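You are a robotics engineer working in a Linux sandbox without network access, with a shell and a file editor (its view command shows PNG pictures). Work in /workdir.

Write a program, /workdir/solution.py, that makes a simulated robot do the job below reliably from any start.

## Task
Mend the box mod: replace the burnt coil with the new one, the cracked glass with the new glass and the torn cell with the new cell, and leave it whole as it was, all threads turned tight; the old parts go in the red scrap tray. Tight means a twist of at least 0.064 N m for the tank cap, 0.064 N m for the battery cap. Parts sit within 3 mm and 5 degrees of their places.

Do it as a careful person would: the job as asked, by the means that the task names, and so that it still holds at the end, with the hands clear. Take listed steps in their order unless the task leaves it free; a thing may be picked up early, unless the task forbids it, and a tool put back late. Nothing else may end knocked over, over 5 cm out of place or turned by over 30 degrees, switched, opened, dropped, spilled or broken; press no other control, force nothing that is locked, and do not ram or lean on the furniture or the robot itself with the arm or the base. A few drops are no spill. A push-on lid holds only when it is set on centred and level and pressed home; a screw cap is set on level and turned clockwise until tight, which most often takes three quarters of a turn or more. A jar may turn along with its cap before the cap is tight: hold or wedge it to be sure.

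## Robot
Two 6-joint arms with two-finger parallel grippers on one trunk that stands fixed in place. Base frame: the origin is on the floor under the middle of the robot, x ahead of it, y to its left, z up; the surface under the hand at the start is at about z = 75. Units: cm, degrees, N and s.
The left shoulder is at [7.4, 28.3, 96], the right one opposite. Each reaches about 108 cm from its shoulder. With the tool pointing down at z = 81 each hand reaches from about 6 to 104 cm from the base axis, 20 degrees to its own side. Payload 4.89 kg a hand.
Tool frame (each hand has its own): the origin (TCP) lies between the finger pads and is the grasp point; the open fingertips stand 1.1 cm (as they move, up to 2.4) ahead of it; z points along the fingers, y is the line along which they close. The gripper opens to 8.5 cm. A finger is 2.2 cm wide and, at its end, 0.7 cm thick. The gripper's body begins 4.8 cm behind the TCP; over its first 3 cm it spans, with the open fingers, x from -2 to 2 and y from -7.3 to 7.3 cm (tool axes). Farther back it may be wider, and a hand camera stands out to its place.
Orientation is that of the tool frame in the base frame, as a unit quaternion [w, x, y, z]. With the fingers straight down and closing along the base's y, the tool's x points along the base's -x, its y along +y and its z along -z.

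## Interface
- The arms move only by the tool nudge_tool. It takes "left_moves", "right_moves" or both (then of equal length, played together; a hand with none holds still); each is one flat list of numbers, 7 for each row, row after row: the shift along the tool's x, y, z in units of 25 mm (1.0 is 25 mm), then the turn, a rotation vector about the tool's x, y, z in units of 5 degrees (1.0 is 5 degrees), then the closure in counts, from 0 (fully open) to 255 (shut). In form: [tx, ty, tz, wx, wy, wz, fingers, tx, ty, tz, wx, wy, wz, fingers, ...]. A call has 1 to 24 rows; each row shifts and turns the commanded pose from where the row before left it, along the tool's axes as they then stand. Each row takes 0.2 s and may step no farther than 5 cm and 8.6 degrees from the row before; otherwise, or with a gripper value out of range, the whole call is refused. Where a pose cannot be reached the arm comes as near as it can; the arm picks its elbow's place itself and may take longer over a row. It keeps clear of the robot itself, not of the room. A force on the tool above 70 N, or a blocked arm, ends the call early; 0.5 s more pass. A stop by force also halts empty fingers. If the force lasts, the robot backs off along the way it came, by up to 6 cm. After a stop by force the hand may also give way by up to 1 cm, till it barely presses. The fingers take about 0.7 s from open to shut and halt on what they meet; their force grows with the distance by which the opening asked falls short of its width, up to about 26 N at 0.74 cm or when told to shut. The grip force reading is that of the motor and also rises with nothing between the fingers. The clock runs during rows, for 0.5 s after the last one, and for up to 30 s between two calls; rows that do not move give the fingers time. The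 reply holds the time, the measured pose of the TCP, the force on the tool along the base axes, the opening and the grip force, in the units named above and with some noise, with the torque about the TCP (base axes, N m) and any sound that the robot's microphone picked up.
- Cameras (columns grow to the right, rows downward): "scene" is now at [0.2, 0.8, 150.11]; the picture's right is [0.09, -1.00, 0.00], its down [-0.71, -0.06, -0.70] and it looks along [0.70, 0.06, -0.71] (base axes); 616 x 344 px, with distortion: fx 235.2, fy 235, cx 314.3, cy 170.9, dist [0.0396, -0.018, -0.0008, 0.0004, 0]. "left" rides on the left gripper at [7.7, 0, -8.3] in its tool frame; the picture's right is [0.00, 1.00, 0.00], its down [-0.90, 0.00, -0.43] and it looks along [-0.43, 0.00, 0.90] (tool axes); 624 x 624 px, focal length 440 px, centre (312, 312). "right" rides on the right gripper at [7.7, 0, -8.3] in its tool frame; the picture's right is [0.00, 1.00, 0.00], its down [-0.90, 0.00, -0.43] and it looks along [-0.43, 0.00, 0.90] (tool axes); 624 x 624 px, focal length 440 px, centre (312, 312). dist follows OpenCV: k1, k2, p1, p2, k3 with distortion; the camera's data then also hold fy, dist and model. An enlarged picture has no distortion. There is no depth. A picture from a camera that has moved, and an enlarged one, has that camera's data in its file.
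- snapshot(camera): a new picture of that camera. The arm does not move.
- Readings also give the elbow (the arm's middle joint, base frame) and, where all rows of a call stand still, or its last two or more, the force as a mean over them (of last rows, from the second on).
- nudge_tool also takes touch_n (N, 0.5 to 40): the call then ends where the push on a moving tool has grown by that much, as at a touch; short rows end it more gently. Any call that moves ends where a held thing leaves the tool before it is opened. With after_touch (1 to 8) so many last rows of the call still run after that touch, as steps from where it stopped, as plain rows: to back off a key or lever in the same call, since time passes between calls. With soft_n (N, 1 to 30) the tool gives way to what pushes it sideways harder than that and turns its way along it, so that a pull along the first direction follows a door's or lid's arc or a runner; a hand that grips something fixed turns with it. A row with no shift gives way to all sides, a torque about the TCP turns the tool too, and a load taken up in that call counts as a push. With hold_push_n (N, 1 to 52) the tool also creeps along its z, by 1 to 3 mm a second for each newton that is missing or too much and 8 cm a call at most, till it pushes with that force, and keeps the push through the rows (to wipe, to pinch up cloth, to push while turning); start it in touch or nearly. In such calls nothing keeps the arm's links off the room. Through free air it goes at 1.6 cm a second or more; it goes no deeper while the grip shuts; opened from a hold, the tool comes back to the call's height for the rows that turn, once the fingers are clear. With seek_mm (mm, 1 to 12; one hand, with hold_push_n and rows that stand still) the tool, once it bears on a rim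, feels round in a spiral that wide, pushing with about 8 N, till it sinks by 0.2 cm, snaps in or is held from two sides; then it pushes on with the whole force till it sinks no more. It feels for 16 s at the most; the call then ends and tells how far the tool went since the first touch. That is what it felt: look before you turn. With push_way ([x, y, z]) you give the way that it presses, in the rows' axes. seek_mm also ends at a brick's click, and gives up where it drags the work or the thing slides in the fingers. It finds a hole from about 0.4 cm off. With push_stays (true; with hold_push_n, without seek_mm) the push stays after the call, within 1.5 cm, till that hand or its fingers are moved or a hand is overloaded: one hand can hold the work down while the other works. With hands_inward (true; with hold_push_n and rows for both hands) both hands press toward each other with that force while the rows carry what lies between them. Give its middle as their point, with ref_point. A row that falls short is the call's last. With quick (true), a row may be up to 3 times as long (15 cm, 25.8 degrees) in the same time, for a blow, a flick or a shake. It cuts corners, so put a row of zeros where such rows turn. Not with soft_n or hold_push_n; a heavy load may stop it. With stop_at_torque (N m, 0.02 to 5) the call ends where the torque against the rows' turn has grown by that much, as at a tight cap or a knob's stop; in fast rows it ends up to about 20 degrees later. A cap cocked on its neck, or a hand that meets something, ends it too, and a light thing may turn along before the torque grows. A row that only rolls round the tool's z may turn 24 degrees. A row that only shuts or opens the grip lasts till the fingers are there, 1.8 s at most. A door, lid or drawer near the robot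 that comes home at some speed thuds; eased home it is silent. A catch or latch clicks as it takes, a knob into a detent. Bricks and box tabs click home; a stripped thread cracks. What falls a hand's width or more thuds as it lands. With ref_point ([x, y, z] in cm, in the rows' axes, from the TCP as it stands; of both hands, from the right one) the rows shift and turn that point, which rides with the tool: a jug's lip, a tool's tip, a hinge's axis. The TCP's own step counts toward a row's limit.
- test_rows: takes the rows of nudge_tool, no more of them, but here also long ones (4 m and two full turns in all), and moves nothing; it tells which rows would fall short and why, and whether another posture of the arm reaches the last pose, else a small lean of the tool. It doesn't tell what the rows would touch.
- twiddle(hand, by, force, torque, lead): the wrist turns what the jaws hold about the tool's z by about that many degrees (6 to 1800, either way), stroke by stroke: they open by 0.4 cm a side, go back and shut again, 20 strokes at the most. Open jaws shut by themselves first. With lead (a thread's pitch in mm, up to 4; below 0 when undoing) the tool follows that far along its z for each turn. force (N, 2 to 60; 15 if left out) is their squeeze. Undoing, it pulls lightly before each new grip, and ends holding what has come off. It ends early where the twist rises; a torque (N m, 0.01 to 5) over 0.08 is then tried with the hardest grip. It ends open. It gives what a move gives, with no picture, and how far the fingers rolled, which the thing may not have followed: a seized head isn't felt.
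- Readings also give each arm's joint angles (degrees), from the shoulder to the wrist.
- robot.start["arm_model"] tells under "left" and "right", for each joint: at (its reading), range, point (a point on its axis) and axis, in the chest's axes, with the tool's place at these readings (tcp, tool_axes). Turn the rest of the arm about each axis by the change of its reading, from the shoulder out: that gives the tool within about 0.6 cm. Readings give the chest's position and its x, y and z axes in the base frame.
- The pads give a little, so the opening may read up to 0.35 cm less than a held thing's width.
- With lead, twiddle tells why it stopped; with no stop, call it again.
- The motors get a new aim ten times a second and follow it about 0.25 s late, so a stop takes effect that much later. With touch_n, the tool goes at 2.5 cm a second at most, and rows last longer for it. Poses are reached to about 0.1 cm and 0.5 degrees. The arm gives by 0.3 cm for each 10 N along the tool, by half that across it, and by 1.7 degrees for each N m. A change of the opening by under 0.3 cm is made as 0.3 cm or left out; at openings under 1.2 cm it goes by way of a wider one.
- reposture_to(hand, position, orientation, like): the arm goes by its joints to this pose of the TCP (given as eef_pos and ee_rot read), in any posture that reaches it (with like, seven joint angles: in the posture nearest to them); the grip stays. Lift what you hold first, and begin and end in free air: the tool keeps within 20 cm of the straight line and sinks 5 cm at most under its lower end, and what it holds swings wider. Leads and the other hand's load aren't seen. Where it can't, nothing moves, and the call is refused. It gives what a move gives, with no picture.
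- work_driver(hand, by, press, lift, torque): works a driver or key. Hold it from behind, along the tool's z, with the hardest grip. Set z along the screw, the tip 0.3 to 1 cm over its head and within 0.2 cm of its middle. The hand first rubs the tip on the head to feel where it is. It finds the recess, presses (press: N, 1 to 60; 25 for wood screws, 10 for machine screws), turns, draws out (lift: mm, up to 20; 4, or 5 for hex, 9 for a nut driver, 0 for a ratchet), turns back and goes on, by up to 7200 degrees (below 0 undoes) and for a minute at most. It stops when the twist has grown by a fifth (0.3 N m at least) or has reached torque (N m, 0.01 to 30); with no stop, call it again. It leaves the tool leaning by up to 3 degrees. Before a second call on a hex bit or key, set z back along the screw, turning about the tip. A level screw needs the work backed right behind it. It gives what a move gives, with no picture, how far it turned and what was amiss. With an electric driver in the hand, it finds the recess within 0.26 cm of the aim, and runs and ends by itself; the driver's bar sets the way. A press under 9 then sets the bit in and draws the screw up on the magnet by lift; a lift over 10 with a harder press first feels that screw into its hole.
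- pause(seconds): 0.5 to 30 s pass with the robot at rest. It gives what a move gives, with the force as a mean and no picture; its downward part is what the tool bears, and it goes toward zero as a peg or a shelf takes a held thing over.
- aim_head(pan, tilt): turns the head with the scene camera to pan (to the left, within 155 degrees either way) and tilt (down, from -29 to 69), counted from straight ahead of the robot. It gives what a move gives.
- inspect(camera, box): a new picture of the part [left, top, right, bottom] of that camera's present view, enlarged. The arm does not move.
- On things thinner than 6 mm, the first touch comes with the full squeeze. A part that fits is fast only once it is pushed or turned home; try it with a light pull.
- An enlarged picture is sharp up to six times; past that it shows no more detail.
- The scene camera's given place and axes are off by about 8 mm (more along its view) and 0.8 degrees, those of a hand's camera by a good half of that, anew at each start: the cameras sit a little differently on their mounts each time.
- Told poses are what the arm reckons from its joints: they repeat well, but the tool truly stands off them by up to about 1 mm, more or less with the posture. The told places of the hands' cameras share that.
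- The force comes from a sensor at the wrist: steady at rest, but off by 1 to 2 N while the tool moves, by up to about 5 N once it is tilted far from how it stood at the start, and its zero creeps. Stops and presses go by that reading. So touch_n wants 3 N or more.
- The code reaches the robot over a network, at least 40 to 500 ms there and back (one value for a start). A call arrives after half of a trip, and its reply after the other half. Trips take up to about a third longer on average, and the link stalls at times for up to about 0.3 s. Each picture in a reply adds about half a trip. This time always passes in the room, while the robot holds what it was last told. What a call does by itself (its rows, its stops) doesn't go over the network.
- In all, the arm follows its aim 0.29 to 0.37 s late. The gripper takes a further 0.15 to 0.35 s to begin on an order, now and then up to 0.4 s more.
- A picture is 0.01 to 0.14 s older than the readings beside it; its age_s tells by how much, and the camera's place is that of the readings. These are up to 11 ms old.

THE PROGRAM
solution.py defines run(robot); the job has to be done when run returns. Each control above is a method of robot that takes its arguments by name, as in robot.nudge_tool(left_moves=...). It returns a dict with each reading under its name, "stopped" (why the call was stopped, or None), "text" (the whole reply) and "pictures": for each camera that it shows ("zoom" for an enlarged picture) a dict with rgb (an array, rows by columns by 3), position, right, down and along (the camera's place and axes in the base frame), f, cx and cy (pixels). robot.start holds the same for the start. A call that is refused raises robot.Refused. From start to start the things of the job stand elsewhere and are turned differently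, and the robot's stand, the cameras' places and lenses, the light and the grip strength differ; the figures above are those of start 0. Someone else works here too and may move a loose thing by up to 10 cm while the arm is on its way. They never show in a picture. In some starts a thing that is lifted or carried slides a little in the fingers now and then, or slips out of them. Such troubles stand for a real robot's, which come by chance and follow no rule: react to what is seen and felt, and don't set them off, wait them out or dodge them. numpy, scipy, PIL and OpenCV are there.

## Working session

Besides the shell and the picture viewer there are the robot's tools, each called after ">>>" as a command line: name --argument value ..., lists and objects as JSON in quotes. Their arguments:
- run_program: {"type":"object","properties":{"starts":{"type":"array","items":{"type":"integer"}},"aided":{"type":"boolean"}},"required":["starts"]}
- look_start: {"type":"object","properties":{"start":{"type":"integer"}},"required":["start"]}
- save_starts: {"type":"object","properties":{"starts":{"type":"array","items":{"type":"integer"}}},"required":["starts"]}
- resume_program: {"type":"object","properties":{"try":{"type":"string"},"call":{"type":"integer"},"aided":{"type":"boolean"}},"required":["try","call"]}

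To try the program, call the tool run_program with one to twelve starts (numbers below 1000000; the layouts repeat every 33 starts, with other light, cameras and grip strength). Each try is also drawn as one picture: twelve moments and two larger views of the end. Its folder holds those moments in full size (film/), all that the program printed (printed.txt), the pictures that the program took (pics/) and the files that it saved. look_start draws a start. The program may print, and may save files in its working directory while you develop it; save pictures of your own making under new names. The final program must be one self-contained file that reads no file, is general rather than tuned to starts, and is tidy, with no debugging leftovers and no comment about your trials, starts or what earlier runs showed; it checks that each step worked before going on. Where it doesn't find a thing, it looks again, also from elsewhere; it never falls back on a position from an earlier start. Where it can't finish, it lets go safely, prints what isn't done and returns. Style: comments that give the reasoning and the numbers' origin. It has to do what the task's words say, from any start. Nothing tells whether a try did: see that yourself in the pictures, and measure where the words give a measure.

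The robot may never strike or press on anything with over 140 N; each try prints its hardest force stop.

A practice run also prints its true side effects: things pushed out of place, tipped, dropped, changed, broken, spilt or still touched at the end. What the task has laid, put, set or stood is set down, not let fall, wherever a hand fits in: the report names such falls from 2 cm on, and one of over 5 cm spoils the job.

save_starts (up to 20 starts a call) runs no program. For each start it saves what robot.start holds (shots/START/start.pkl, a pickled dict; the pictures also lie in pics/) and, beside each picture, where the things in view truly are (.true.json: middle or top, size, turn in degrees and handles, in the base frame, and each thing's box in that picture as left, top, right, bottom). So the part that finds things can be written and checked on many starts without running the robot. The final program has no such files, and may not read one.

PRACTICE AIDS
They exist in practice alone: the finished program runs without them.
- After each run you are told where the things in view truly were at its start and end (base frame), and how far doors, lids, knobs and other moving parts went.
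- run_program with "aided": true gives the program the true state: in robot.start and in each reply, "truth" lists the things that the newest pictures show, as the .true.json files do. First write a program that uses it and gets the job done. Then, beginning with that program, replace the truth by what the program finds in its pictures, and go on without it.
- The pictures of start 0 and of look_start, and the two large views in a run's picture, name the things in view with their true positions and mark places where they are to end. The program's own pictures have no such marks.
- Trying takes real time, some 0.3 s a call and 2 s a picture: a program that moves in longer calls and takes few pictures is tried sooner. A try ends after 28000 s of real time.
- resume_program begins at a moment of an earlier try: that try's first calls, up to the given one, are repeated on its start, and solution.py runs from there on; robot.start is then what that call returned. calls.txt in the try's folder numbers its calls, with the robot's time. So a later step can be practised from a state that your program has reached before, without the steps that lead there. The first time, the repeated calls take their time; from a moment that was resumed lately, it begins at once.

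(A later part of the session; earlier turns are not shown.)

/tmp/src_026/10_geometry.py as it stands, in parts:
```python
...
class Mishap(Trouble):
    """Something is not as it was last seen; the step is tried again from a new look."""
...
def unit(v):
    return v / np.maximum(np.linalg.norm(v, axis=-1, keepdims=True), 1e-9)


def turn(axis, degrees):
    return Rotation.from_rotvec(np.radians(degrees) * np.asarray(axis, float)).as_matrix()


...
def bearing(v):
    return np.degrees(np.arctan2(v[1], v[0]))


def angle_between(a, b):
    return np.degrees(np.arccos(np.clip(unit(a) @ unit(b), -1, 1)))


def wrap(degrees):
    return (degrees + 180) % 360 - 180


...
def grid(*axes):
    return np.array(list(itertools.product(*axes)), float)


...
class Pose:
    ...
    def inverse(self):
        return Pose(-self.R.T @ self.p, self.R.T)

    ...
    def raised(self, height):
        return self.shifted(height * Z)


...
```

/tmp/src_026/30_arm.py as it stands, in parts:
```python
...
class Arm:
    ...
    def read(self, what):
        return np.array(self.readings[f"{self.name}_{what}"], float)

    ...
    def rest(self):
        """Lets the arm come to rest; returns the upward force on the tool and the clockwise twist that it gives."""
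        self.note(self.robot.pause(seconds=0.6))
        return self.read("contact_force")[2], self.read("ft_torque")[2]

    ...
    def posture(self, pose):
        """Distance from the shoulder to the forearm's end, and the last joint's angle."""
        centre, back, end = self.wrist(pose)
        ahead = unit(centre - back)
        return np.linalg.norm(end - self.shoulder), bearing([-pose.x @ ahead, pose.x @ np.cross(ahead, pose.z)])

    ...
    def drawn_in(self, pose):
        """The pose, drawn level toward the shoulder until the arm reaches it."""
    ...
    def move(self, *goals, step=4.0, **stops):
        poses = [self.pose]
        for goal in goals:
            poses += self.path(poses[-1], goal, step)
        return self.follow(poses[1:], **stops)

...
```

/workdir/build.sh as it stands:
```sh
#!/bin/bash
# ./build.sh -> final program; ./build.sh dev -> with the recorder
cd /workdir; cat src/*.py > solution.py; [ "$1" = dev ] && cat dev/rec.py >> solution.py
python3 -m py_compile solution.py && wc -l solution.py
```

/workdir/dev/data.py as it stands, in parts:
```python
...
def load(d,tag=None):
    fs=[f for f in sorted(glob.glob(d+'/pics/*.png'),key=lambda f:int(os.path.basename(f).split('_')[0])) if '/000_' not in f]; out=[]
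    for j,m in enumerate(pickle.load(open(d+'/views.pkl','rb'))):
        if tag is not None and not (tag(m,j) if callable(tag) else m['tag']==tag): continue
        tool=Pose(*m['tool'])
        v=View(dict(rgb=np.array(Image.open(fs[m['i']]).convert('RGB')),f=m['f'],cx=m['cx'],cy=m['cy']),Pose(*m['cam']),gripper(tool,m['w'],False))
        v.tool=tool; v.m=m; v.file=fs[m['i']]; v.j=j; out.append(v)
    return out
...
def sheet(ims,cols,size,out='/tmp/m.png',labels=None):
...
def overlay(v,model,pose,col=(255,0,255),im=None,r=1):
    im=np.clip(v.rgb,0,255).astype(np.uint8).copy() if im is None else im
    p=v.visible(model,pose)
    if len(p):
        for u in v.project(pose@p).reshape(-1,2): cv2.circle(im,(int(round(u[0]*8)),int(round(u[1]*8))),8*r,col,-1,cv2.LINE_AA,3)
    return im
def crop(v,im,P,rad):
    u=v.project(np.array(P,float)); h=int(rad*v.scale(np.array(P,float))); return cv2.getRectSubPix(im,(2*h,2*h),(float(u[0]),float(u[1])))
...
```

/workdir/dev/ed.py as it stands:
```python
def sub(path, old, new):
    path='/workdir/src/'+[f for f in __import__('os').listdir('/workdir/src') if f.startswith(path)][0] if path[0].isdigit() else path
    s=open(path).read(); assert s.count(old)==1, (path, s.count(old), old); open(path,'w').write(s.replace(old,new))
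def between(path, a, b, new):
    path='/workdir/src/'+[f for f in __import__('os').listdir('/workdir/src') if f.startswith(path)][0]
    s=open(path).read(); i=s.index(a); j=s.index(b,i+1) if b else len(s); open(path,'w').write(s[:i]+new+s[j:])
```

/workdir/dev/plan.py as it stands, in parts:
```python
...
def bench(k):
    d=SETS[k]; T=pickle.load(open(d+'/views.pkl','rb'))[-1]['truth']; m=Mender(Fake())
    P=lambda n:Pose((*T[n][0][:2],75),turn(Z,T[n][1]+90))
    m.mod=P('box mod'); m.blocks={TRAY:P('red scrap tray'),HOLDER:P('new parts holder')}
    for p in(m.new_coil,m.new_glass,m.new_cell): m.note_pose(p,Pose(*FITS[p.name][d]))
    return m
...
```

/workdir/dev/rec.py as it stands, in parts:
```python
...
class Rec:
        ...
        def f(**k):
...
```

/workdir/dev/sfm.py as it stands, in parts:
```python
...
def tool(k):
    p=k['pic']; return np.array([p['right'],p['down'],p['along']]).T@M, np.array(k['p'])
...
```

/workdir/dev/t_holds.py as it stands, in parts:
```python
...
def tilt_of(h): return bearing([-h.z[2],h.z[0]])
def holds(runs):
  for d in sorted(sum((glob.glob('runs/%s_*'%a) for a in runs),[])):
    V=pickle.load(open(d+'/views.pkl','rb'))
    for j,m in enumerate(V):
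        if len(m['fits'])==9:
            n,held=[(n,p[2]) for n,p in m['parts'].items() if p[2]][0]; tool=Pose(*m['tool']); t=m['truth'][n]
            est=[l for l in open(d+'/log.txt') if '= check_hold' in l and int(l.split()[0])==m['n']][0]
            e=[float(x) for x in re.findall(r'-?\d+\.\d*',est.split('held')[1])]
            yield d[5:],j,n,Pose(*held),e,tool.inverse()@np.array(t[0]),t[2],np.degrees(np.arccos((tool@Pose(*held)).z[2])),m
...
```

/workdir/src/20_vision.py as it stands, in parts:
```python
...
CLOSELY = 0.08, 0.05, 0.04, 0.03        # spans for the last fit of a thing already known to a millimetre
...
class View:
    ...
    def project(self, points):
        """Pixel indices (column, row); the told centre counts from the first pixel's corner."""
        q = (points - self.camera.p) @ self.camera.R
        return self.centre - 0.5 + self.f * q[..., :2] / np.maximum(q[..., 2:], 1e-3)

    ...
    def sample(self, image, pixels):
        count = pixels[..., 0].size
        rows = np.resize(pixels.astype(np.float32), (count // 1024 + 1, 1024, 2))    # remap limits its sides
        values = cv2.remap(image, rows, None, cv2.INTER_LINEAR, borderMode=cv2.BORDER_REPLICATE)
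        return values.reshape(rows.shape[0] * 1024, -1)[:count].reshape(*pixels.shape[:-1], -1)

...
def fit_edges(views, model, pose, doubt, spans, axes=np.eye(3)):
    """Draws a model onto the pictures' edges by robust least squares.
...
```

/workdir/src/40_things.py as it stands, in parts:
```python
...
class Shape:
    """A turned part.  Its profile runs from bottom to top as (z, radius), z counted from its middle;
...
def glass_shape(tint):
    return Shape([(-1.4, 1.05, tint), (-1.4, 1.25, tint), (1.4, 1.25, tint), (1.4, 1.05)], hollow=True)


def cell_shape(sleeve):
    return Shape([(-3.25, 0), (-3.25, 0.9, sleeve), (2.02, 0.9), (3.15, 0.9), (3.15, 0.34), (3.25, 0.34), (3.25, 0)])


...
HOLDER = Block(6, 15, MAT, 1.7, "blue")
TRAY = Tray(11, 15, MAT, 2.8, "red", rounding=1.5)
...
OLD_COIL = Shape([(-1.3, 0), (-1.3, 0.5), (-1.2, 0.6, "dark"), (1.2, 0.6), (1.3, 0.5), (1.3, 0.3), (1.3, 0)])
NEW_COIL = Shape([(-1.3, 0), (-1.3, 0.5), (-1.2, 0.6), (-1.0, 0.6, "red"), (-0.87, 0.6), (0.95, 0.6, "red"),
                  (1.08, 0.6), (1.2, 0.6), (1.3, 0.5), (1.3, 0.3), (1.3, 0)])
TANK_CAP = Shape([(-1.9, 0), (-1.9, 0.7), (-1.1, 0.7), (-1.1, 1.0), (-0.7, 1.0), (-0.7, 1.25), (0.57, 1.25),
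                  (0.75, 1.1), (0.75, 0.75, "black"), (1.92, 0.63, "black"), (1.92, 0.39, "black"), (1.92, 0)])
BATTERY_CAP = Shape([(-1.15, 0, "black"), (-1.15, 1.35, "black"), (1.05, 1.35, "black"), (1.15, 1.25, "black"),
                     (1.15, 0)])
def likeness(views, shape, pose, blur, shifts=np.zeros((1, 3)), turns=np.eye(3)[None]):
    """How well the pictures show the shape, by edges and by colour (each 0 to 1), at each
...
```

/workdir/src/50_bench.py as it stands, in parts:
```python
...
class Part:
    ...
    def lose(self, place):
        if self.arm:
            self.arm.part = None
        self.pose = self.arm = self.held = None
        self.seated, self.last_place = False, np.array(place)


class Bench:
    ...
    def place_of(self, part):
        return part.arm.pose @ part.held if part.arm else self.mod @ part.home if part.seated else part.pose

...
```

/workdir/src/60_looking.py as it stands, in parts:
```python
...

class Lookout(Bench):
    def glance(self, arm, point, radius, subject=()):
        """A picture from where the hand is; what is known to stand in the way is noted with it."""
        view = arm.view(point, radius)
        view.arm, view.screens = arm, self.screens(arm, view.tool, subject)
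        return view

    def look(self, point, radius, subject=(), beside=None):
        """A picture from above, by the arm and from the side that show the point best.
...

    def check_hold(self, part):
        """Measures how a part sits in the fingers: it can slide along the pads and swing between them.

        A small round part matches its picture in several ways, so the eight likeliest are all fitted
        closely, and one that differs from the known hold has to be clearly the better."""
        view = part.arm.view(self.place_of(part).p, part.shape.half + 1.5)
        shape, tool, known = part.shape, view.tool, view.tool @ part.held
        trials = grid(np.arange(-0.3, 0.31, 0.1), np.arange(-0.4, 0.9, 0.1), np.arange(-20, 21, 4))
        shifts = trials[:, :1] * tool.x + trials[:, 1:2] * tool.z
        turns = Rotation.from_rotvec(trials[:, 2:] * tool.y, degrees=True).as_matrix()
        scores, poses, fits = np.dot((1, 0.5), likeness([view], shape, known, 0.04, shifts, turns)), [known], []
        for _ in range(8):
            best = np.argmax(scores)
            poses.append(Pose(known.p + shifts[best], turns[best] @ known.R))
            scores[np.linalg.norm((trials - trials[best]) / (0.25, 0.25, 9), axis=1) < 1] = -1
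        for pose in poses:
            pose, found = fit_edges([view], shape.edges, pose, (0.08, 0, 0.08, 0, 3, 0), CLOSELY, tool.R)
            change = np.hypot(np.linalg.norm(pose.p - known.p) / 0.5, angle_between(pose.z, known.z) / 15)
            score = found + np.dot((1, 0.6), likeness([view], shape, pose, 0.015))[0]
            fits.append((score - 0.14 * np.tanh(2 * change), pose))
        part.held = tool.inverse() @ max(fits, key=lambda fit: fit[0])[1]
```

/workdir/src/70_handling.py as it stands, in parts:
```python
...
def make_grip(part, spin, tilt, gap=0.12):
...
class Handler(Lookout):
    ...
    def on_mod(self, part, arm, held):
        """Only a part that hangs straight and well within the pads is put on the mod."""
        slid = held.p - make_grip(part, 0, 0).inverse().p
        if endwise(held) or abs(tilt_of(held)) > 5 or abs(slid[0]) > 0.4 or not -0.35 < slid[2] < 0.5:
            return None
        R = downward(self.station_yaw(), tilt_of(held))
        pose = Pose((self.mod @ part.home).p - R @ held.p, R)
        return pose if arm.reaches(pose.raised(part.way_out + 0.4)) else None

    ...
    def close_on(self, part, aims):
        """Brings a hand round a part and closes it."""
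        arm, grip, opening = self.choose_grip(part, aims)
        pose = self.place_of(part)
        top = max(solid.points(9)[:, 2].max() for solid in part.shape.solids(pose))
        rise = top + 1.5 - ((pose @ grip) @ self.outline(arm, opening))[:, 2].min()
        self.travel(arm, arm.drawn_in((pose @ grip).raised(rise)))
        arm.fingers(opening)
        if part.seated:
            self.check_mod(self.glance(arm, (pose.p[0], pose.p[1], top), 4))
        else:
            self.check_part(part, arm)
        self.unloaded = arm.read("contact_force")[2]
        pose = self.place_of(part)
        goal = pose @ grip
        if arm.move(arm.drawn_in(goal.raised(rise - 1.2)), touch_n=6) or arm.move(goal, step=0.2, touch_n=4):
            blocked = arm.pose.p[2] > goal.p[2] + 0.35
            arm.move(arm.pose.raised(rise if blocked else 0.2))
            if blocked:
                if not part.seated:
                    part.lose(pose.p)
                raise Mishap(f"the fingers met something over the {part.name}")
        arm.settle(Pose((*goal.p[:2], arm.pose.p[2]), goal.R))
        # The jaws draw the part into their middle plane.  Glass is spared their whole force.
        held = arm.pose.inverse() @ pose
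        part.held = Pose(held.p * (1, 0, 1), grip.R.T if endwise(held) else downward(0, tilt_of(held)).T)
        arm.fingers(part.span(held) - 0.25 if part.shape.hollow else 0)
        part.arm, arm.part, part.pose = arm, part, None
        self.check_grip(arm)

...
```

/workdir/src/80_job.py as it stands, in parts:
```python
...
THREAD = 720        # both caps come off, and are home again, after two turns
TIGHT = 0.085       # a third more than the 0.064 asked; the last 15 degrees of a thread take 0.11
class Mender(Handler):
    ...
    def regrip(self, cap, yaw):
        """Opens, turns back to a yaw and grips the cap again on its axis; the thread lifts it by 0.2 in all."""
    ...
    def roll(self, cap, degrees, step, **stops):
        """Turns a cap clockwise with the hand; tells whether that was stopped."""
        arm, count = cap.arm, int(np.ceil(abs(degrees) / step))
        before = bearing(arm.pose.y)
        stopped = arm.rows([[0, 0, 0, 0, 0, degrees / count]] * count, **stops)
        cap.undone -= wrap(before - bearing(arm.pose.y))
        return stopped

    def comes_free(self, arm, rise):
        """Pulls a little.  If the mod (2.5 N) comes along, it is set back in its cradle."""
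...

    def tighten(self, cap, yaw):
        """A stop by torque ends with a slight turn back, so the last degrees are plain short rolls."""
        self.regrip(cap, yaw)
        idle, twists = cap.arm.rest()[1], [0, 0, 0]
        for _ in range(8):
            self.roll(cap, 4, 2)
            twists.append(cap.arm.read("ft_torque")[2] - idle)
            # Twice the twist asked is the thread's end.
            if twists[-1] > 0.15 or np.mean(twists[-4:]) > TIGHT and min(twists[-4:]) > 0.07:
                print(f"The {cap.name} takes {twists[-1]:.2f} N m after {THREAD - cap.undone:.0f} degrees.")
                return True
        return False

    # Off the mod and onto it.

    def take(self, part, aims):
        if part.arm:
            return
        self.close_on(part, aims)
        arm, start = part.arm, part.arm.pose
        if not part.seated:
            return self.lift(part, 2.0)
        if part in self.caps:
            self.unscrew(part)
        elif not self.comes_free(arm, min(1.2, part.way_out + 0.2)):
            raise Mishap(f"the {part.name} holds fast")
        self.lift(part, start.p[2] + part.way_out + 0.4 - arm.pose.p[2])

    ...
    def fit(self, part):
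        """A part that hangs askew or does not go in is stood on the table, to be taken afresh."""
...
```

```bash
cd /workdir && export OMP_NUM_THREADS=1 OPENBLAS_NUM_THREADS=1; grep -c "seek_m" runs/028_*/log.txt | tr '\n' ' '; echo; cat > dev/t_hold3.py <<'EOF'
exec(open('dev/t_holds.py').read().split("if __name__")[0]); exec(open('dev/data.py').read())
SH={'tank cap':TANK_CAP,'battery cap':BATTERY_CAP,'burnt coil':OLD_COIL,'cracked glass':glass_shape('orange'),'torn cell':cell_shape('orange'),'new coil':NEW_COIL,'new glass':glass_shape('pale blue'),'new cell':cell_shape('green')}
from collections import defaultdict
R=defaultdict(list)
for d,j,n,h,e,t,tt,pt,m in holds(sys.argv[1:]):
    if not m['tag'].startswith('lower'): continue
    v=load('runs/'+d,lambda m,k:k==j)[0]; tool=v.tool; known=tool@h; sh=SH[n]
    ray=unit(known.p-v.camera.p); axes=np.array([np.cross(tool.y,ray),tool.y,ray]).T
    mod=Pose(*m['mod']); st=mod@np.array([0,-1.9 if 'cell' in n or 'batt' in n else 1.9,0])
    tm=np.array(m['truth']['box mod'][0])+(0,-1.9 if 'cell' in n or 'batt' in n else 1.9,0)
    me=(st-tm)@tool.x
    out=[h.p[0]]
    for sr in (.005,.02,.08):
        P=known
        for _ in range(2): P,f=fit_edges([v],sh.edges,P,(0.08,0,sr,0,2,0),(.12,)+CLOSELY,axes)
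        out.append((tool.inverse()@P).p[0])
    out.append(e[0]); R[n].append(np.r_[np.array(out)-t[0]-me,me,mod.p[2]-75,h.p[2]-t[2]])
for n in R:
    a=np.array(R[n]); print(n,len(a),'mean',a.mean(0),'\n   sd',a.std(0),'\n  max',np.abs(a).max(0))
EOF
python3 dev/t_hold3.py 028
```

```text
runs/028_start10/log.txt:1 runs/028_start16/log.txt:2 runs/028_start2/log.txt:1 runs/028_start4/log.txt:1 runs/028_start5/log.txt:2 runs/028_start6/log.txt:1 runs/028_start7/log.txt:1 runs/028_start9/log.txt:2 
new coil 9 mean [ 0.04  0.03  0.04  0.10  0.11 -0.02  0.01 -0.01] 
   sd [ 0.03  0.03  0.03  0.05  0.06  0.05  0.08  0.08] 
  max [ 0.08  0.06  0.08  0.20  0.26  0.11  0.18  0.19]
new glass 8 mean [-0.01 -0.01 -0.01 -0.01 -0.02 -0.01  0.01  0.05] 
   sd [ 0.06  0.05  0.04  0.04  0.04  0.06  0.08  0.11] 
  max [ 0.11  0.10  0.07  0.07  0.09  0.12  0.18  0.26]
tank cap 10 mean [-0.02 -0.00 -0.01 -0.03 -0.01  0.01  0.02 -0.08] 
   sd [ 0.05  0.05  0.05  0.06  0.04  0.08  0.08  0.14] 
  max [ 0.11  0.11  0.12  0.14  0.11  0.13  0.18  0.44]
new cell 8 mean [-0.04 -0.01 -0.02 -0.05 -0.05 -0.01  0.01 -0.02] 
   sd [ 0.03  0.04  0.04  0.07  0.06  0.08  0.08  0.13] 
  max [ 0.07  0.08  0.09  0.16  0.16  0.18  0.18  0.25]
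battery cap 8 mean [-0.04 -0.04 -0.05 -0.05 -0.05 -0.01  0.01  0.02] 
   sd [ 0.05  0.05  0.05  0.04  0.04  0.06  0.08  0.08] 
  max [ 0.13  0.14  0.13  0.13  0.13  0.12  0.18  0.20]
```

```bash
cd /workdir && export OMP_NUM_THREADS=1 OPENBLAS_NUM_THREADS=1; cat > /tmp/fix4.py <<'EOF'
exec(open('dev/ed.py').read())
between('60','    def check_hold',None,'''    def check_hold(self, part):
        view = part.arm.view(self.place_of(part).p, part.shape.half + 1.5)
        part.held = view.tool.inverse() @ fit_hold(view, part.shape, view.tool @ part.held)
''')
sub('60','''class Lookout(Bench):''','''def fit_hold(view, shape, known):
    """Where a held part is; it can have slid out along the pads and swung between them.

    One picture tells little of depth, so that is kept.  A small round part matches its picture in several
    ways: the likeliest are all fitted closely, and one that differs from the known hold has to be clearly better."""
    tool, ray = view.tool, unit(known.p - view.camera.p)
    trials, lever = grid(np.arange(0, 1, 0.06), np.arange(-21, 22, 3)), known.p - tool @ (1.8 * Z)
    turns = Rotation.from_rotvec(trials[:, 1:] * tool.y, degrees=True).as_matrix()
    shifts = trials[:, :1] * tool.z + turns @ lever - lever
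    scores, poses, fits = np.dot((1, 0.5), likeness([view], shape, known, 0.04, shifts, turns)), [known], []
    for _ in range(6):
        best = np.argmax(scores)
        poses.append(Pose(known.p + shifts[best], turns[best] @ known.R))
        scores[np.linalg.norm((trials - trials[best]) / (0.25, 8), axis=1) < 1] = -1
    axes = np.array([unit(np.cross(tool.y, ray)), tool.y, ray]).T
    for pose in poses:
        pose, found = fit_edges([view], shape.edges, pose, (0.08, 0, 0.015, 0, 2, 0), (0.12, *CLOSELY), axes)
        change = np.hypot(np.linalg.norm(pose.p - known.p) / 0.5, angle_between(pose.z, known.z) / 15)
        score = found + np.dot((1, 0.6), likeness([view], shape, pose, 0.015))[0]
        fits.append((score - 0.16 * np.tanh(2 * change), pose))
    return max(fits, key=lambda fit: fit[0])[1]


class Lookout(Bench):''')
sub('70','''            blocked = arm.pose.p[2] > goal.p[2] + 0.35
            arm.move(arm.pose.raised(rise if blocked else 0.2))
            if blocked:
                if not part.seated:
                    part.lose(pose.p)
                raise Mishap(f"the fingers met something over the {part.name}")
''','''            if arm.pose.p[2] > goal.p[2] + 0.35:
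                arm.move(arm.drawn_in(arm.pose.raised(rise)))
                if not part.seated:
                    part.lose(pose.p)
                raise Mishap(f"the fingers met something over the {part.name}")
''')
sub('70','''        if arm.move(arm.drawn_in(goal.raised(rise - 1.2)), touch_n=6) or arm.move(goal, step=0.2, touch_n=4):
            if arm.pose.p[2] > goal.p[2] + 0.35:
                arm.move(arm.drawn_in(arm.pose.raised(rise)))
                if not part.seated:
                    part.lose(pose.p)
                raise Mishap(f"the fingers met something over the {part.name}")
''','''        arm.move(arm.drawn_in(goal.raised(rise - 1.2)), touch_n=6) or arm.move(goal, step=0.2, touch_n=4)
        if arm.pose.p[2] > goal.p[2] + 0.35:
            arm.move(arm.drawn_in(goal.raised(rise)))
            if not part.seated:
                part.lose(pose.p)
            raise Mishap(f"the fingers met something over the {part.name}")
''')
EOF
python3 /tmp/fix4.py; sed -i "s/len(m\['fits'\])==9/len(m['fits']) in (7,9)/" dev/t_holds.py; cat > dev/t_hold4.py <<'EOF'
exec(open('dev/t_holds.py').read().split("if __name__")[0]); exec(open('dev/data.py').read()); exec(open('src/60_looking.py').read().split('class Lookout')[0])
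SH={'tank cap':TANK_CAP,'battery cap':BATTERY_CAP,'burnt coil':OLD_COIL,'cracked glass':glass_shape('orange'),'torn cell':cell_shape('orange'),'new coil':NEW_COIL,'new glass':glass_shape('pale blue'),'new cell':cell_shape('green')}
from collections import defaultdict
R=defaultdict(list); rng=np.random.default_rng(0)
for d,j,n,h,e,t,tt,pt,m in holds(sys.argv[1:]):
    v=load('runs/'+d,lambda m,k:k==j)[0]; tool=v.tool; sh=SH[n]
    g=tool.inverse()@fit_hold(v,sh,tool@h); dl=np.r_[(g.p-h.p)[[0,2]],wrap(tilt_of(g)-tilt_of(h))]
    if abs(dl[0])>.13 or abs(dl[1])>.13 or abs(dl[2])>3: print(d,j,n,'tilt %.0f'%tilt_of(h),dl,'true',t-h.p,'%.0f'%(tt-pt))
    Q=turn(Y,rng.choice([0,0,12,-12])); pv=np.array([0,0,1.8]); p=Pose(pv+Q@(g.p-(0,0,.4)-pv),Q@g.R)
    k=tool.inverse()@fit_hold(v,sh,tool@p); R[n].append(np.r_[(k.p-g.p)[[0,2]],wrap(tilt_of(k)-tilt_of(g))])
for n in R:
    a=np.array(R[n]); print(n.ljust(14),len(a),'sd',np.sqrt((a**2).mean(0)),'max',np.abs(a).max(0))
EOF
python3 dev/t_hold4.py 028
```

```text
028_start10 15 tank cap tilt 0 [-0.10 -0.07  3.82] true [-0.02 -0.02 -0.42] -0
028_start10 41 battery cap tilt -0 [-0.03  0.14  0.22] true [-0.01 -0.00 -0.10] -0
028_start10 47 new cell tilt -0 [-0.33  0.03  6.54] true [-0.10  0.02 -0.07] 1
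028_start16 57 new cell tilt 0 [-0.21  0.21  2.40] true [-0.09  0.00  0.03] -0
028_start4 36 new glass tilt -0 [ 0.02 -0.00 -4.16] true [ 0.02 -0.03 -0.26] -0
028_start4 50 new cell tilt -0 [-0.08  0.37 -0.33] true [ 0.03 -0.02  0.24] -0
028_start5 15 tank cap tilt -0 [-0.11 -0.07  4.60] true [-0.00 -0.08 -0.19] -0
028_start9 33 new coil tilt 2 [ 0.02 -0.02 -5.85] true [-0.21 -0.01  0.20] 7
028_start9 47 tank cap tilt 0 [ 0.01  0.42  0.47] true [ 0.03  0.01  0.44] -0
tank cap       20 sd [ 0.06  0.16  1.90] max [ 0.11  0.40  3.73]
cracked glass  11 sd [ 0.01  0.01  0.01] max [ 0.01  0.02  0.02]
burnt coil     10 sd [ 0.02  0.04  1.20] max [ 0.06  0.08  2.69]
new coil       21 sd [ 0.02  0.03  0.32] max [ 0.06  0.12  0.83]
new glass      13 sd [ 0.01  0.07  1.15] max [ 0.02  0.23  4.15]
battery cap    16 sd [ 0.02  0.02  0.12] max [ 0.04  0.04  0.46]
torn cell      8 sd [ 0.02  0.03  0.12] max [ 0.04  0.06  0.23]
new cell       12 sd [ 0.02  0.06  0.83] max [ 0.04  0.14  2.84]
```

```bash
cd /workdir && export OMP_NUM_THREADS=1 OPENBLAS_NUM_THREADS=1; cat > /tmp/v.py <<'EOF'
exec(open('dev/t_hold4.py').read().split("from collections")[0])
ims=[]
for d,j,n,h,e,t,tt,pt,m in holds(['028']):
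    if (d,j) not in (('028_start10',47),('028_start16',57),('028_start4',36),('028_start5',15)): continue
    v=load('runs/'+d,lambda m,k:k==j)[0]; tool=v.tool; sh=SH[n]
    im=overlay(v,sh.edges,tool@h); im=overlay(v,sh.edges,fit_hold(v,sh,tool@h),(0,255,255),im); ims.append(crop(v,im,(tool@h).p,min(3,sh.half+1)))
sheet(ims,4,380)
EOF
python3 /tmp/v.py
```

```text
(no output)
```

View /tmp/m.png

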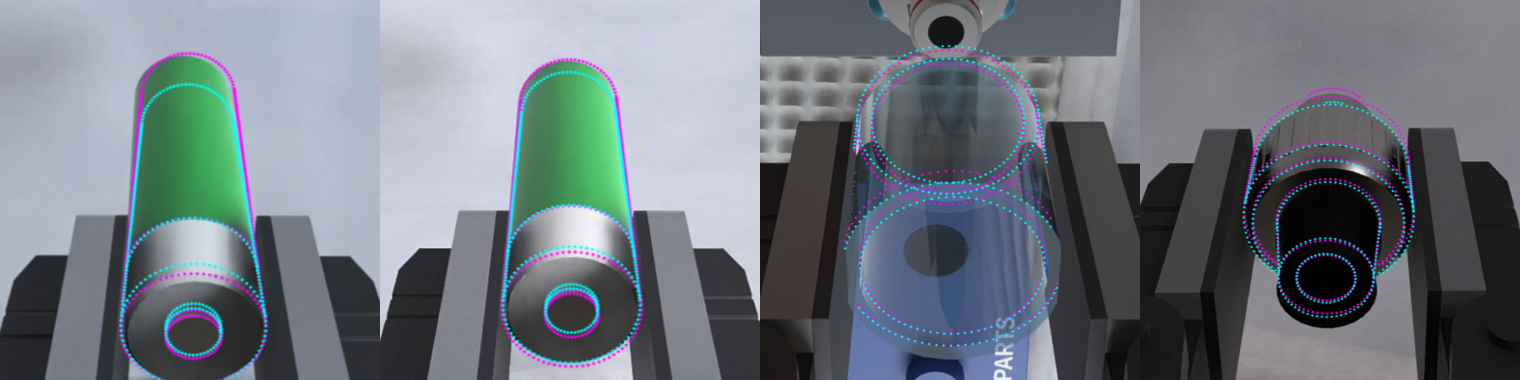

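```bash
cd /workdir && export OMP_NUM_THREADS=1 OPENBLAS_NUM_THREADS=1; cat > /tmp/v.py <<'EOF'
exec(open('dev/data.py').read())
ims=[]; sh=cell_shape('green')
def unroll(v,P):
    a=bearing(P.inverse()@v.camera.p); zs=np.arange(-3.6,3.6,.01); an=np.arange(-60,61,1.)
    pts=np.array([[[.9*np.cos(np.radians(a+t)),.9*np.sin(np.radians(a+t)),z] for z in zs] for t in an])
    return v.sample(v.rgb,v.project(P@pts))
for d in ('runs/028_start7','runs/026_start3','runs/026_start8','runs/026_start17','runs/026_start1'):
    for v in load(d,lambda m,j:m['tag'] in('identify new cell','check_part new cell','check_part torn cell') and m['fits']):
        P=Pose(*max(v.m['fits'],key=lambda f:f[1])[2])
        if abs(P.z[2])<.3 and len(ims)<5:
            im=unroll(v,P); im[:6,[35,360,562,675,685]]=(255,0,255); ims.append(im)
Image.fromarray(np.clip(np.vstack(ims),0,255).astype(np.uint8)).resize((1440,121*len(ims))).save('/tmp/m.png')
EOF
python3 /tmp/v.py
```

```text
(no output)
```

View /tmp/m.png

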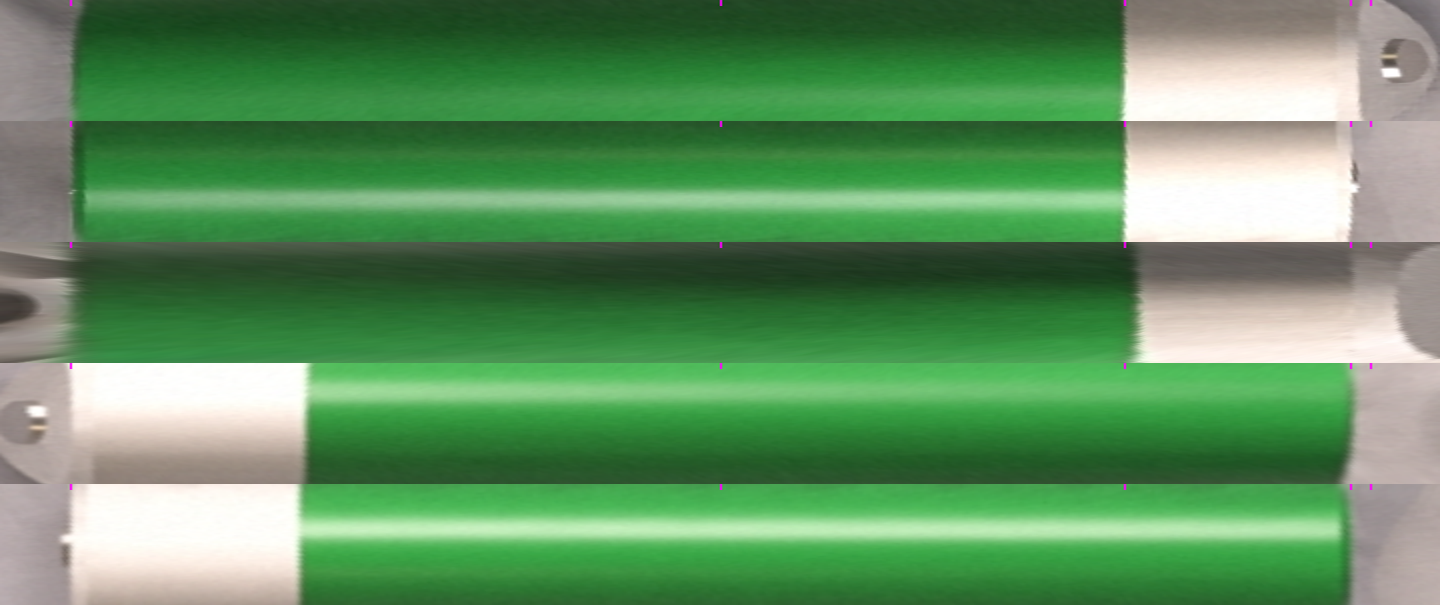

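```bash
cd /workdir && export OMP_NUM_THREADS=1 OPENBLAS_NUM_THREADS=1; grep -h -B14 "seek_m" runs/028_*/log.txt | grep -E "= check_hold" | sed -E 's/  +/ /g' | cut -c1-80; cat > /tmp/v.py <<'EOF'
exec(open('dev/t_hold4.py').read().split("from collections")[0])
def cell_shape(s): return Shape([(-3.25,0),(-3.25,.83),(-3.18,.9,s),(2.02,.9),(3.1,.9),(3.17,.83),(3.17,.34),(3.25,.34),(3.25,0)])
SH['new cell']=cell_shape('green'); SH['torn cell']=cell_shape('orange')
def both(view,shape,known):
    tool, ray = view.tool, unit(known.p - view.camera.p)
    trials, lever = grid(np.arange(0.25, 1, 0.06), np.arange(-21, 22, 3)), known.p - tool @ (1.8 * Z)
    turns = Rotation.from_rotvec(trials[:, 1:] * tool.y, degrees=True).as_matrix()
    shifts = trials[:, :1] * tool.z + turns @ lever - lever
    scores, poses, fits = np.dot((1, 0.5), likeness([view], shape, known, 0.04, shifts, turns)), [known], []
    for _ in range(5):
        best = np.argmax(scores)
        poses.append(Pose(known.p + shifts[best], turns[best] @ known.R))
        scores[np.linalg.norm((trials - trials[best]) / (0.25, 8), axis=1) < 1] = -1
    axes = np.array([unit(np.cross(tool.y, ray)), tool.y, ray]).T
    for pose in poses:
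        pose, found = fit_edges([view], shape.edges, pose, (0.05, 0.03, 0.015, 0, .3, 0), (0.12, *CLOSELY), axes)
        e,p=likeness([view], shape, pose, 0.015); fits.append((found,e[0],p[0],*((pose.p-known.p)@tool.R),wrap(tilt_of(tool.inverse()@pose)-tilt_of(tool.inverse()@known))))
    return np.array(fits)
rng=np.random.default_rng(0); R=[]
for d,j,n,h,e,t,tt,pt,m in holds(['028']):
    if (d,j) in(('028_start9',47),('028_start9',48),('028_start9',33)): continue
    v=load('runs/'+d,lambda m,k:k==j)[0]; tool=v.tool; sh=SH[n]
    a=rng.choice([0,0,12,-12]); Q=turn(Y,a); pv=np.array([0,0,1.8]); p=Pose(pv+Q@(h.p-(0,0,.42)-pv),Q@h.R)
    R.append((d,j,n,m['tag'][:5],a,both(v,sh,tool@h),both(v,sh,tool@p),h.p-p.p))
pickle.dump(R,open('/tmp/h.pkl','wb'))
EOF
python3 /tmp/v.py; cat > /tmp/w.py <<'EOF'
import pickle,numpy as np
np.set_printoptions(precision=2,suppress=True,linewidth=200,floatmode='fixed',sign=' ')
R=pickle.load(open('/tmp/h.pkl','rb'))
for n in sorted({r[2] for r in R}):
    rs=[r for r in R if r[2]==n]
    for w in ((1,1,.6),):
        A=np.array([(r[5][1:,:3]@w).max()-r[5][0,:3]@w for r in rs]); B=np.array([(r[6][1:,:3]@w).max()-r[6][0,:3]@w for r in rs])
        print(n.ljust(14),'false',np.sort(A)[-3:],'true',np.sort(B)[:5],'y',np.array([r[5][0,4] for r in rs]).std().round(2),'x max',np.abs([r[5][0,3] for r in rs]).max().round(2),'nos.fit of slid',np.sort([np.hypot(*r[6][0,[3,5]]) for r in rs])[[0,-1]])
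EOF
python3 /tmp/w.py
```

```text
 181 = check_hold None held [ 0.03 -0. 2.34] tilt 0.3 
 202 = check_hold None held [0.02 0. 2.37] tilt 0.3 
 465 = check_hold None held [0.04 0. 4.33] tilt 0.4 
 231 = check_hold None held [ 0.07 -0. 2.55] tilt 0.4 
 198 = check_hold None held [0.06 0. 2.3 ] tilt 0.0 
 178 = check_hold None held [ 0.05 -0. 2.4 ] tilt 0.5 
 406 = check_hold None held [-0.01 0. 4.55] tilt 0.3 
 200 = check_hold None held [ 0.15 -0. 2.21] tilt 1.2 
 207 = check_hold None held [ 0.11 -0. 2.33] tilt 0.5 
 201 = check_hold None held [0.11 0. 2.21] tilt 1.7 
 230 = check_hold None held [ 0.08 -0. 2.45] tilt 0.8 
battery cap    false [-0.22 -0.13 -0.07] true [ 0.54  0.69  0.69  0.72  0.76] y 0.0 x max 0.07 nos.fit of slid [ 0.00  0.07]
burnt coil     false [-0.27 -0.25 -0.22] true [ 0.07  0.10  0.15  0.33  0.38] y 0.01 x max 0.05 nos.fit of slid [ 0.00  0.05]
cracked glass  false [-0.38 -0.38 -0.37] true [ 0.68  0.71  0.71  0.76  0.77] y 0.0 x max 0.04 nos.fit of slid [ 0.00  0.06]
new cell       false [-0.06  0.02  0.39] true [ 0.43  0.49  0.59  0.61  0.65] y 0.01 x max 0.06 nos.fit of slid [ 0.00  0.04]
new coil       false [-0.47 -0.46 -0.44] true [ 0.13  0.19  0.29  0.36  0.62] y 0.01 x max 0.07 nos.fit of slid [ 0.00  0.07]
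new glass      false [-0.31 -0.23  0.07] true [ 0.41  0.57  0.62  0.62  0.64] y 0.0 x max 0.06 nos.fit of slid [ 0.00  0.05]
tank cap       false [ 0.01  0.03  0.05] true [ 0.21  0.27  0.27  0.29  0.32] y 0.01 x max 0.08 nos.fit of slid [ 0.00  0.07]
torn cell      false [-0.26 -0.24 -0.24] true [ 0.33  0.40  0.46  0.48  0.50] y 0.01 x max 0.04 nos.fit of slid [ 0.00  0.03]
```

```bash
cd /workdir && export OMP_NUM_THREADS=1 OPENBLAS_NUM_THREADS=1; cat > /tmp/fix5.py <<'EOF'
exec(open('dev/ed.py').read())
between('60','def fit_hold','class Lookout','''def fit_hold(view, shape, known):
    """Where a held part is: as known, or slid out along the pads and swung between them.

    One picture tells little of depth and swing, so each fit keeps those it starts from.  A small round part
    matches its picture in several ways; a slide is believed only where it fits clearly better."""
    tool, ray = view.tool, unit(known.p - view.camera.p)
    trials, lever = grid(np.arange(0.25, 1, 0.06), np.arange(-21, 22, 3)), known.p - tool @ (1.8 * Z)
    turns = Rotation.from_rotvec(trials[:, 1:] * tool.y, degrees=True).as_matrix()
    shifts = trials[:, :1] * tool.z + turns @ lever - lever
    scores, poses = np.dot((1, 0.5), likeness([view], shape, known, 0.04, shifts, turns)), [known]
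    for _ in range(5):
        best = np.argmax(scores)
        poses.append(Pose(known.p + shifts[best], turns[best] @ known.R))
        scores[np.linalg.norm((trials - trials[best]) / (0.25, 8), axis=1) < 1] = -1
    axes, fits = np.array([unit(np.cross(tool.y, ray)), tool.y, ray]).T, []
    for start in poses:
        pose, found = fit_edges([view], shape.edges, start, (0.05, 0, 0.015, 0, 0.3, 0), (0.12, *CLOSELY), axes)
        score = found + np.dot((1, 0.6), likeness([view], shape, pose, 0.015))[0]
        fits.append((score + 0.12 * (start is known), pose))
    return max(fits, key=lambda fit: fit[0])[1]


''')
sub('70','abs(tilt_of(held)) > 5 or abs(slid[0]) > 0.4 or not -0.35 < slid[2] < 0.5:','abs(tilt_of(held)) > 2.5 or np.abs(slid).max() > 0.35:')
sub('80','''        elif not self.comes_free(arm, min(1.2, part.way_out + 0.2)):''','''        elif part in (self.old_coil, self.new_coil) and not self.comes_free(arm, 1.2):''')
between('80','    def tighten','    # Off the mod','''    def tighten(self, cap, yaw):
        """A stop by torque ends with a slight turn back, so the last degrees are plain short rolls.

        They go on to the thread's hard end, or, where the pads slip before that, through the seal's 15 degrees
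        twice over.  Tells whether the twist has been reached."""
        self.regrip(cap, yaw)
        idle, twists = cap.arm.rest()[1], []
        while len(twists) < 12 and max(twists, default=0) < 1.8 * TIGHT:
            self.roll(cap, 2.5, 1.25)
            twists.append(cap.arm.read("ft_torque")[2] - idle)
        twist = twists[-1] if twists[-1] >= 1.8 * TIGHT else np.median(twists[-5:])
        if twist > TIGHT:
            print(f"The {cap.name} is tight: {twist:.2f} N m after {THREAD - cap.undone:.0f} degrees.")
        return twist > TIGHT

''')
EOF
python3 /tmp/fix5.py; sed -i "s/len(m\['fits'\]) in (7,9)/len(m['fits']) in (6,9)/" dev/t_holds.py; python3 dev/t_hold4.py 028; ./build.sh dev; grep -h -A12 "tighten" runs/028_start{7,9,5}/log.txt | grep -E "^ *[0-9]+ +\. . 2 " | awk '{for(i=1;i<=NF;i++) if($i=="Tz") printf "%s:%s ", $1,$(i+1)}'
```

```text
028_start4 50 new cell tilt -0 [-0.04  0.29 -0.07] true [ 0.03 -0.02  0.24] -0
028_start9 47 tank cap tilt 0 [ 0.00  0.43  0.30] true [ 0.03  0.01  0.44] -0
tank cap       20 sd [ 0.02  0.14  3.96] max [  0.03   0.41  11.92]
cracked glass  11 sd [ 0.01  0.02  0.02] max [ 0.02  0.02  0.05]
burnt coil     10 sd [ 0.04  0.14  4.38] max [  0.08   0.43  12.04]
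new coil       21 sd [ 0.02  0.04  1.85] max [ 0.04  0.12  5.87]
new glass      13 sd [ 0.01  0.12  3.25] max [  0.03   0.42  11.72]
battery cap    16 sd [ 0.01  0.02  0.06] max [ 0.03  0.04  0.12]
torn cell      8 sd [ 0.02  0.04  0.12] max [ 0.02  0.08  0.34]
new cell       12 sd [ 0.10  0.05  2.50] max [ 0.33  0.07  8.64]
1713 solution.py
302:0.13 303:0.14 304:0.18 509:-0.01 512:0.09 513:0.17 353:0.09 354:0.1 355:0.22 584:-0.01 587:0.11 588:0.19 286:0.06 287:0.1 288:0.1 289:0.16 483:-0.03 487:0.09 488:0.15 
```

```bash
cd /workdir && export OMP_NUM_THREADS=1 OPENBLAS_NUM_THREADS=1; cat > /tmp/v.py <<'EOF'
exec(open('dev/plan.py').read().split("if __name__")[0])
from collections import Counter
print(sorted(Counter(tuple(np.round(bench(k).mod.p[:2],1)) for k in range(20)).items()))
m=bench(0)
for x in (74.8,79.8,84.8,89.8,94.8):
    row=[]
    for y in (-17.2,-12.2,-7.2,-2.2,2.8,7.8,12.8):
        m.mod=Pose((x,y,75)); s=[]
        for p in (m.tank_cap,m.old_glass,m.old_cell):
            pose=(m.mod@p.home@make_grip(p,90,0)).raised(p.way_out+.4); s.append(min(a.posture(pose)[0] for a in m.arms))
        row.append('%.1f/%.1f'%(max(s[:2]),s[2]))
    print(x,row)
for k in range(20):
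    m=bench(k); print(k,m.mod.p[:2],'tray',m.blocks[TRAY].p[:2],'holder',m.blocks[HOLDER].p[:2],end=' | ' if k%2==0 else '\n')
EOF
python3 /tmp/v.py | sed 's/np.float64//g'
```

```text
[(((74.8), (2.8)), 1), (((79.8), (-12.2)), 1), (((79.8), (-7.2)), 2), (((79.8), (-2.2)), 2), (((79.8), (2.8)), 3), (((79.8), (7.8)), 1), (((84.8), (-12.2)), 3), (((84.8), (-7.2)), 1), (((84.8), (-2.2)), 1), (((84.8), (2.8)), 1), (((84.8), (7.8)), 2), (((89.8), (-12.2)), 2)]
74.8 ['65.6/64.4', '67.5/66.1', '69.6/68.1', '72.0/70.3', '69.9/71.9', '67.7/69.5', '65.8/67.3']
79.8 ['70.1/69.1', '71.9/70.6', '74.0/72.5', '76.3/74.6', '74.2/76.1', '72.2/73.8', '70.3/71.8']
84.8 ['74.7/73.7', '76.4/75.2', '78.4/77.0', '80.6/79.0', '78.6/80.4', '76.7/78.2', '74.9/76.3']
89.8 ['79.4/78.4', '81.0/79.8', '82.9/81.5', '84.9/83.4', '83.1/84.8', '81.2/82.7', '79.6/80.9']
94.8 ['84.1/83.2', '85.6/84.5', '87.4/86.1', '89.4/87.9', '87.6/89.2', '85.8/87.2', '84.2/85.5']
0 [74.8  2.8] tray [ 76.2 -14.7] holder [74.8 22. ] | 1 [79.8  2.8] tray [ 81.6 -15.4] holder [79.8 22. ]
2 [84.8  2.8] tray [ 86.6 -20. ] holder [86.  24.7] | 3 [79.8  2.8] tray [ 83.9 -19.7] holder [79.8 22. ]
4 [79.8 -2.2] tray [ 85.  -18.9] holder [79.8 17. ] | 5 [79.8 -7.2] tray [ 84.4 -29.3] holder [79.8 12. ]
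6 [ 79.8 -12.2] tray [ 83.6 -31.6] holder [79.8  7. ] | 7 [79.8  7.8] tray [84.9 -9.2] holder [81.7 27.1]
8 [84.8  7.8] tray [ 88.5 -14.1] holder [84.8 27. ] | 9 [ 84.8 -12.2] tray [ 87.4 -29.6] holder [84.8  7. ]
10 [84.8 -7.2] tray [ 87.7 -26.1] holder [84.8 12. ] | 11 [ 84.8 -12.2] tray [ 85.8 -34.1] holder [84.8  7. ]
12 [84.8  7.8] tray [ 92.  -14.8] holder [89.4 30.9] | 13 [79.8 -2.2] tray [ 84.6 -21.2] holder [79.8 17. ]
14 [ 84.8 -12.2] tray [ 92.1 -31.2] holder [86.5  6.2] | 15 [79.8 -7.2] tray [ 86.4 -26.9] holder [79.8 12. ]
16 [ 89.8 -12.2] tray [ 92.3 -35.7] holder [92.2  8.1] | 17 [84.8 -2.2] tray [ 86.9 -22. ] holder [84.8 17. ]
18 [ 89.8 -12.2] tray [ 93.2 -33.9] holder [89.8  7. ] | 19 [79.8  2.8] tray [ 83.7 -16. ] holder [82.4 24.1]
```

```bash
cd /workdir && for f in $(grep -l "left the tool" runs/02[3-8]_*/log.txt); do echo $f; grep -B4 -A12 "left the tool" $f | grep -E "TRUTH|^ *[0-9]+ +\. |lift|set_down|lower" | sed -E 's/  +/ /g' | cut -c1-110 | head -8; done; grep -h "not where it was\|not as it was" runs/02[5-8]_*/printed.txt | sort | uniq -c
```

```text
runs/026_start17/log.txt
 461 lower_onto_mod new cell 0.00
 462 TRUTH new cell [68.8, 10.9, 75.9] yaw -158.0 tilt 90
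 462 . r 14 [70.74, 5.96, 98.75] F [0.1, 0.4, -0.5] Tz -0.03 w 0.0 20.7 STOP the held thing left the tool; the
 463 . r 4 [67.57, 5.16, 101.57] F [0.5, 0.8, -0.9] Tz -0.01 w 0.0 19.8 
 464 . r 1 [67.57, 5.16, 101.57] F [0.6, 0.6, -0.5] Tz -0.02 w 8.53 0.2 
 467 . r 5 [65.64, 9.28, 93.2] F [-0.6, 0.2, 0.4] Tz 0.01 w 8.53 0.1 
 470 . r 14 [67.88, 13.26, 93.17] F [0.0, 0.3, -0.2] Tz -0.02 w 8.53 0.1 
runs/028_start16/log.txt
 155 TRUTH new coil [91.9, -1.6, 77.9] yaw -105.0 tilt 90
 155 . r 6 touch_=15 [90.58, -1.73, 80.51] F [1.8, -3.1, 0.3] Tz 0.26 w 1.12 41.8 
 155 set_down new coil ()
 156 TRUTH new coil [88.3, -0.5, 75.9] yaw -66.0 tilt 90
 156 . r 16 [86.81, -2.7, 87.65] F [0.6, -1.2, 1.0] Tz 0.09 w 0.0 34.1 STOP the held thing left the tool; the 
 157 . r 6 [82.46, -2.1, 101.45] F [-0.6, -1.2, 0.5] Tz 0.0 w 0.0 34.2 
 158 . r 1 [82.46, -2.09, 101.44] F [-0.4, -0.8, 0.4] Tz -0.01 w 8.5 0.1 
 161 . r 5 [84.38, 0.17, 93.21] F [0.2, -1.1, 0.9] Tz 0.01 w 8.5 0.1 
runs/028_start9/log.txt
 154 . r 1 [87.86, 2.09, 78.58] F [1.0, -0.3, 0.2] Tz 0.02 w 2.35 0.0 
 155 . r 1 [87.84, 2.16, 78.95] F [0.2, 0.4, 5.8] Tz -0.02 w 0.0 28.7 
 156 . r 22 [87.8, 2.05, 85.51] F [1.1, 0.1, -0.1] Tz 0.0 w 0.0 31.5 STOP the held thing left the tool; the co
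 157 . r 20 [43.99, -49.96, 103.02] F [0.3, 0.7, -0.2] Tz -0.05 w 0.0 31.2 
 158 . l 18 [83.49, 3.2, 100.13] F [-0.3, 0.1, -0.8] Tz 0.02 w 8.53 0.1 
 161 . l 4 [85.68, 2.19, 93.1] F [0.1, -0.1, -0.2] Tz 0.0 w 8.53 0.0 
 164 . l 14 [87.42, 6.18, 93.08] F [-0.6, -0.7, -0.2] Tz 0.0 w 8.53 0.2 
      1 Trying again: the battery cap is not as it was.
      1 Trying again: the battery cap is not where it was.
     17 Trying again: the burnt coil is not where it was.
      2 Trying again: the cracked glass is not where it was.
      1 Trying again: the new glass is not where it was.
```

```bash
cd /workdir && ls shots/0 shots/0/pics 2>/dev/null | head -20; python3 - <<'EOF'
import json,glob
f=sorted(glob.glob('shots/0/**/*scene*.true.json',recursive=True))[0]
T=json.load(open(f)); T=T['things'] if isinstance(T,dict) and 'things' in T else T
for t in T:
    if 'tray' in t.get('name','') and 'tobacco' not in t['name'] or 'goal' in t.get('name','') or 'torn' in t.get('name',''): print(t)
EOF
```

```text
shots/0:
pics
start.pkl

shots/0/pics:
000_left.json
000_left.png
000_left.true.json
000_right.json
000_right.png
000_right.true.json
000_scene.json
000_scene.png
000_scene.true.json
{'name': 'scrap tray', 'top': [76.2, -14.7, 75.7], 'size': [14.4, 10.4], 'yaw': -99.0}
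{'name': 'red scrap tray', 'centre': [76.2, -14.7, 76.5], 'size': [15.0, 11.0, 2.5], 'yaw': -99.0, 'tilt': 0, 'foot_top_z': [75.3, 77.8], 'box': [343, 157, 380, 182]}
```

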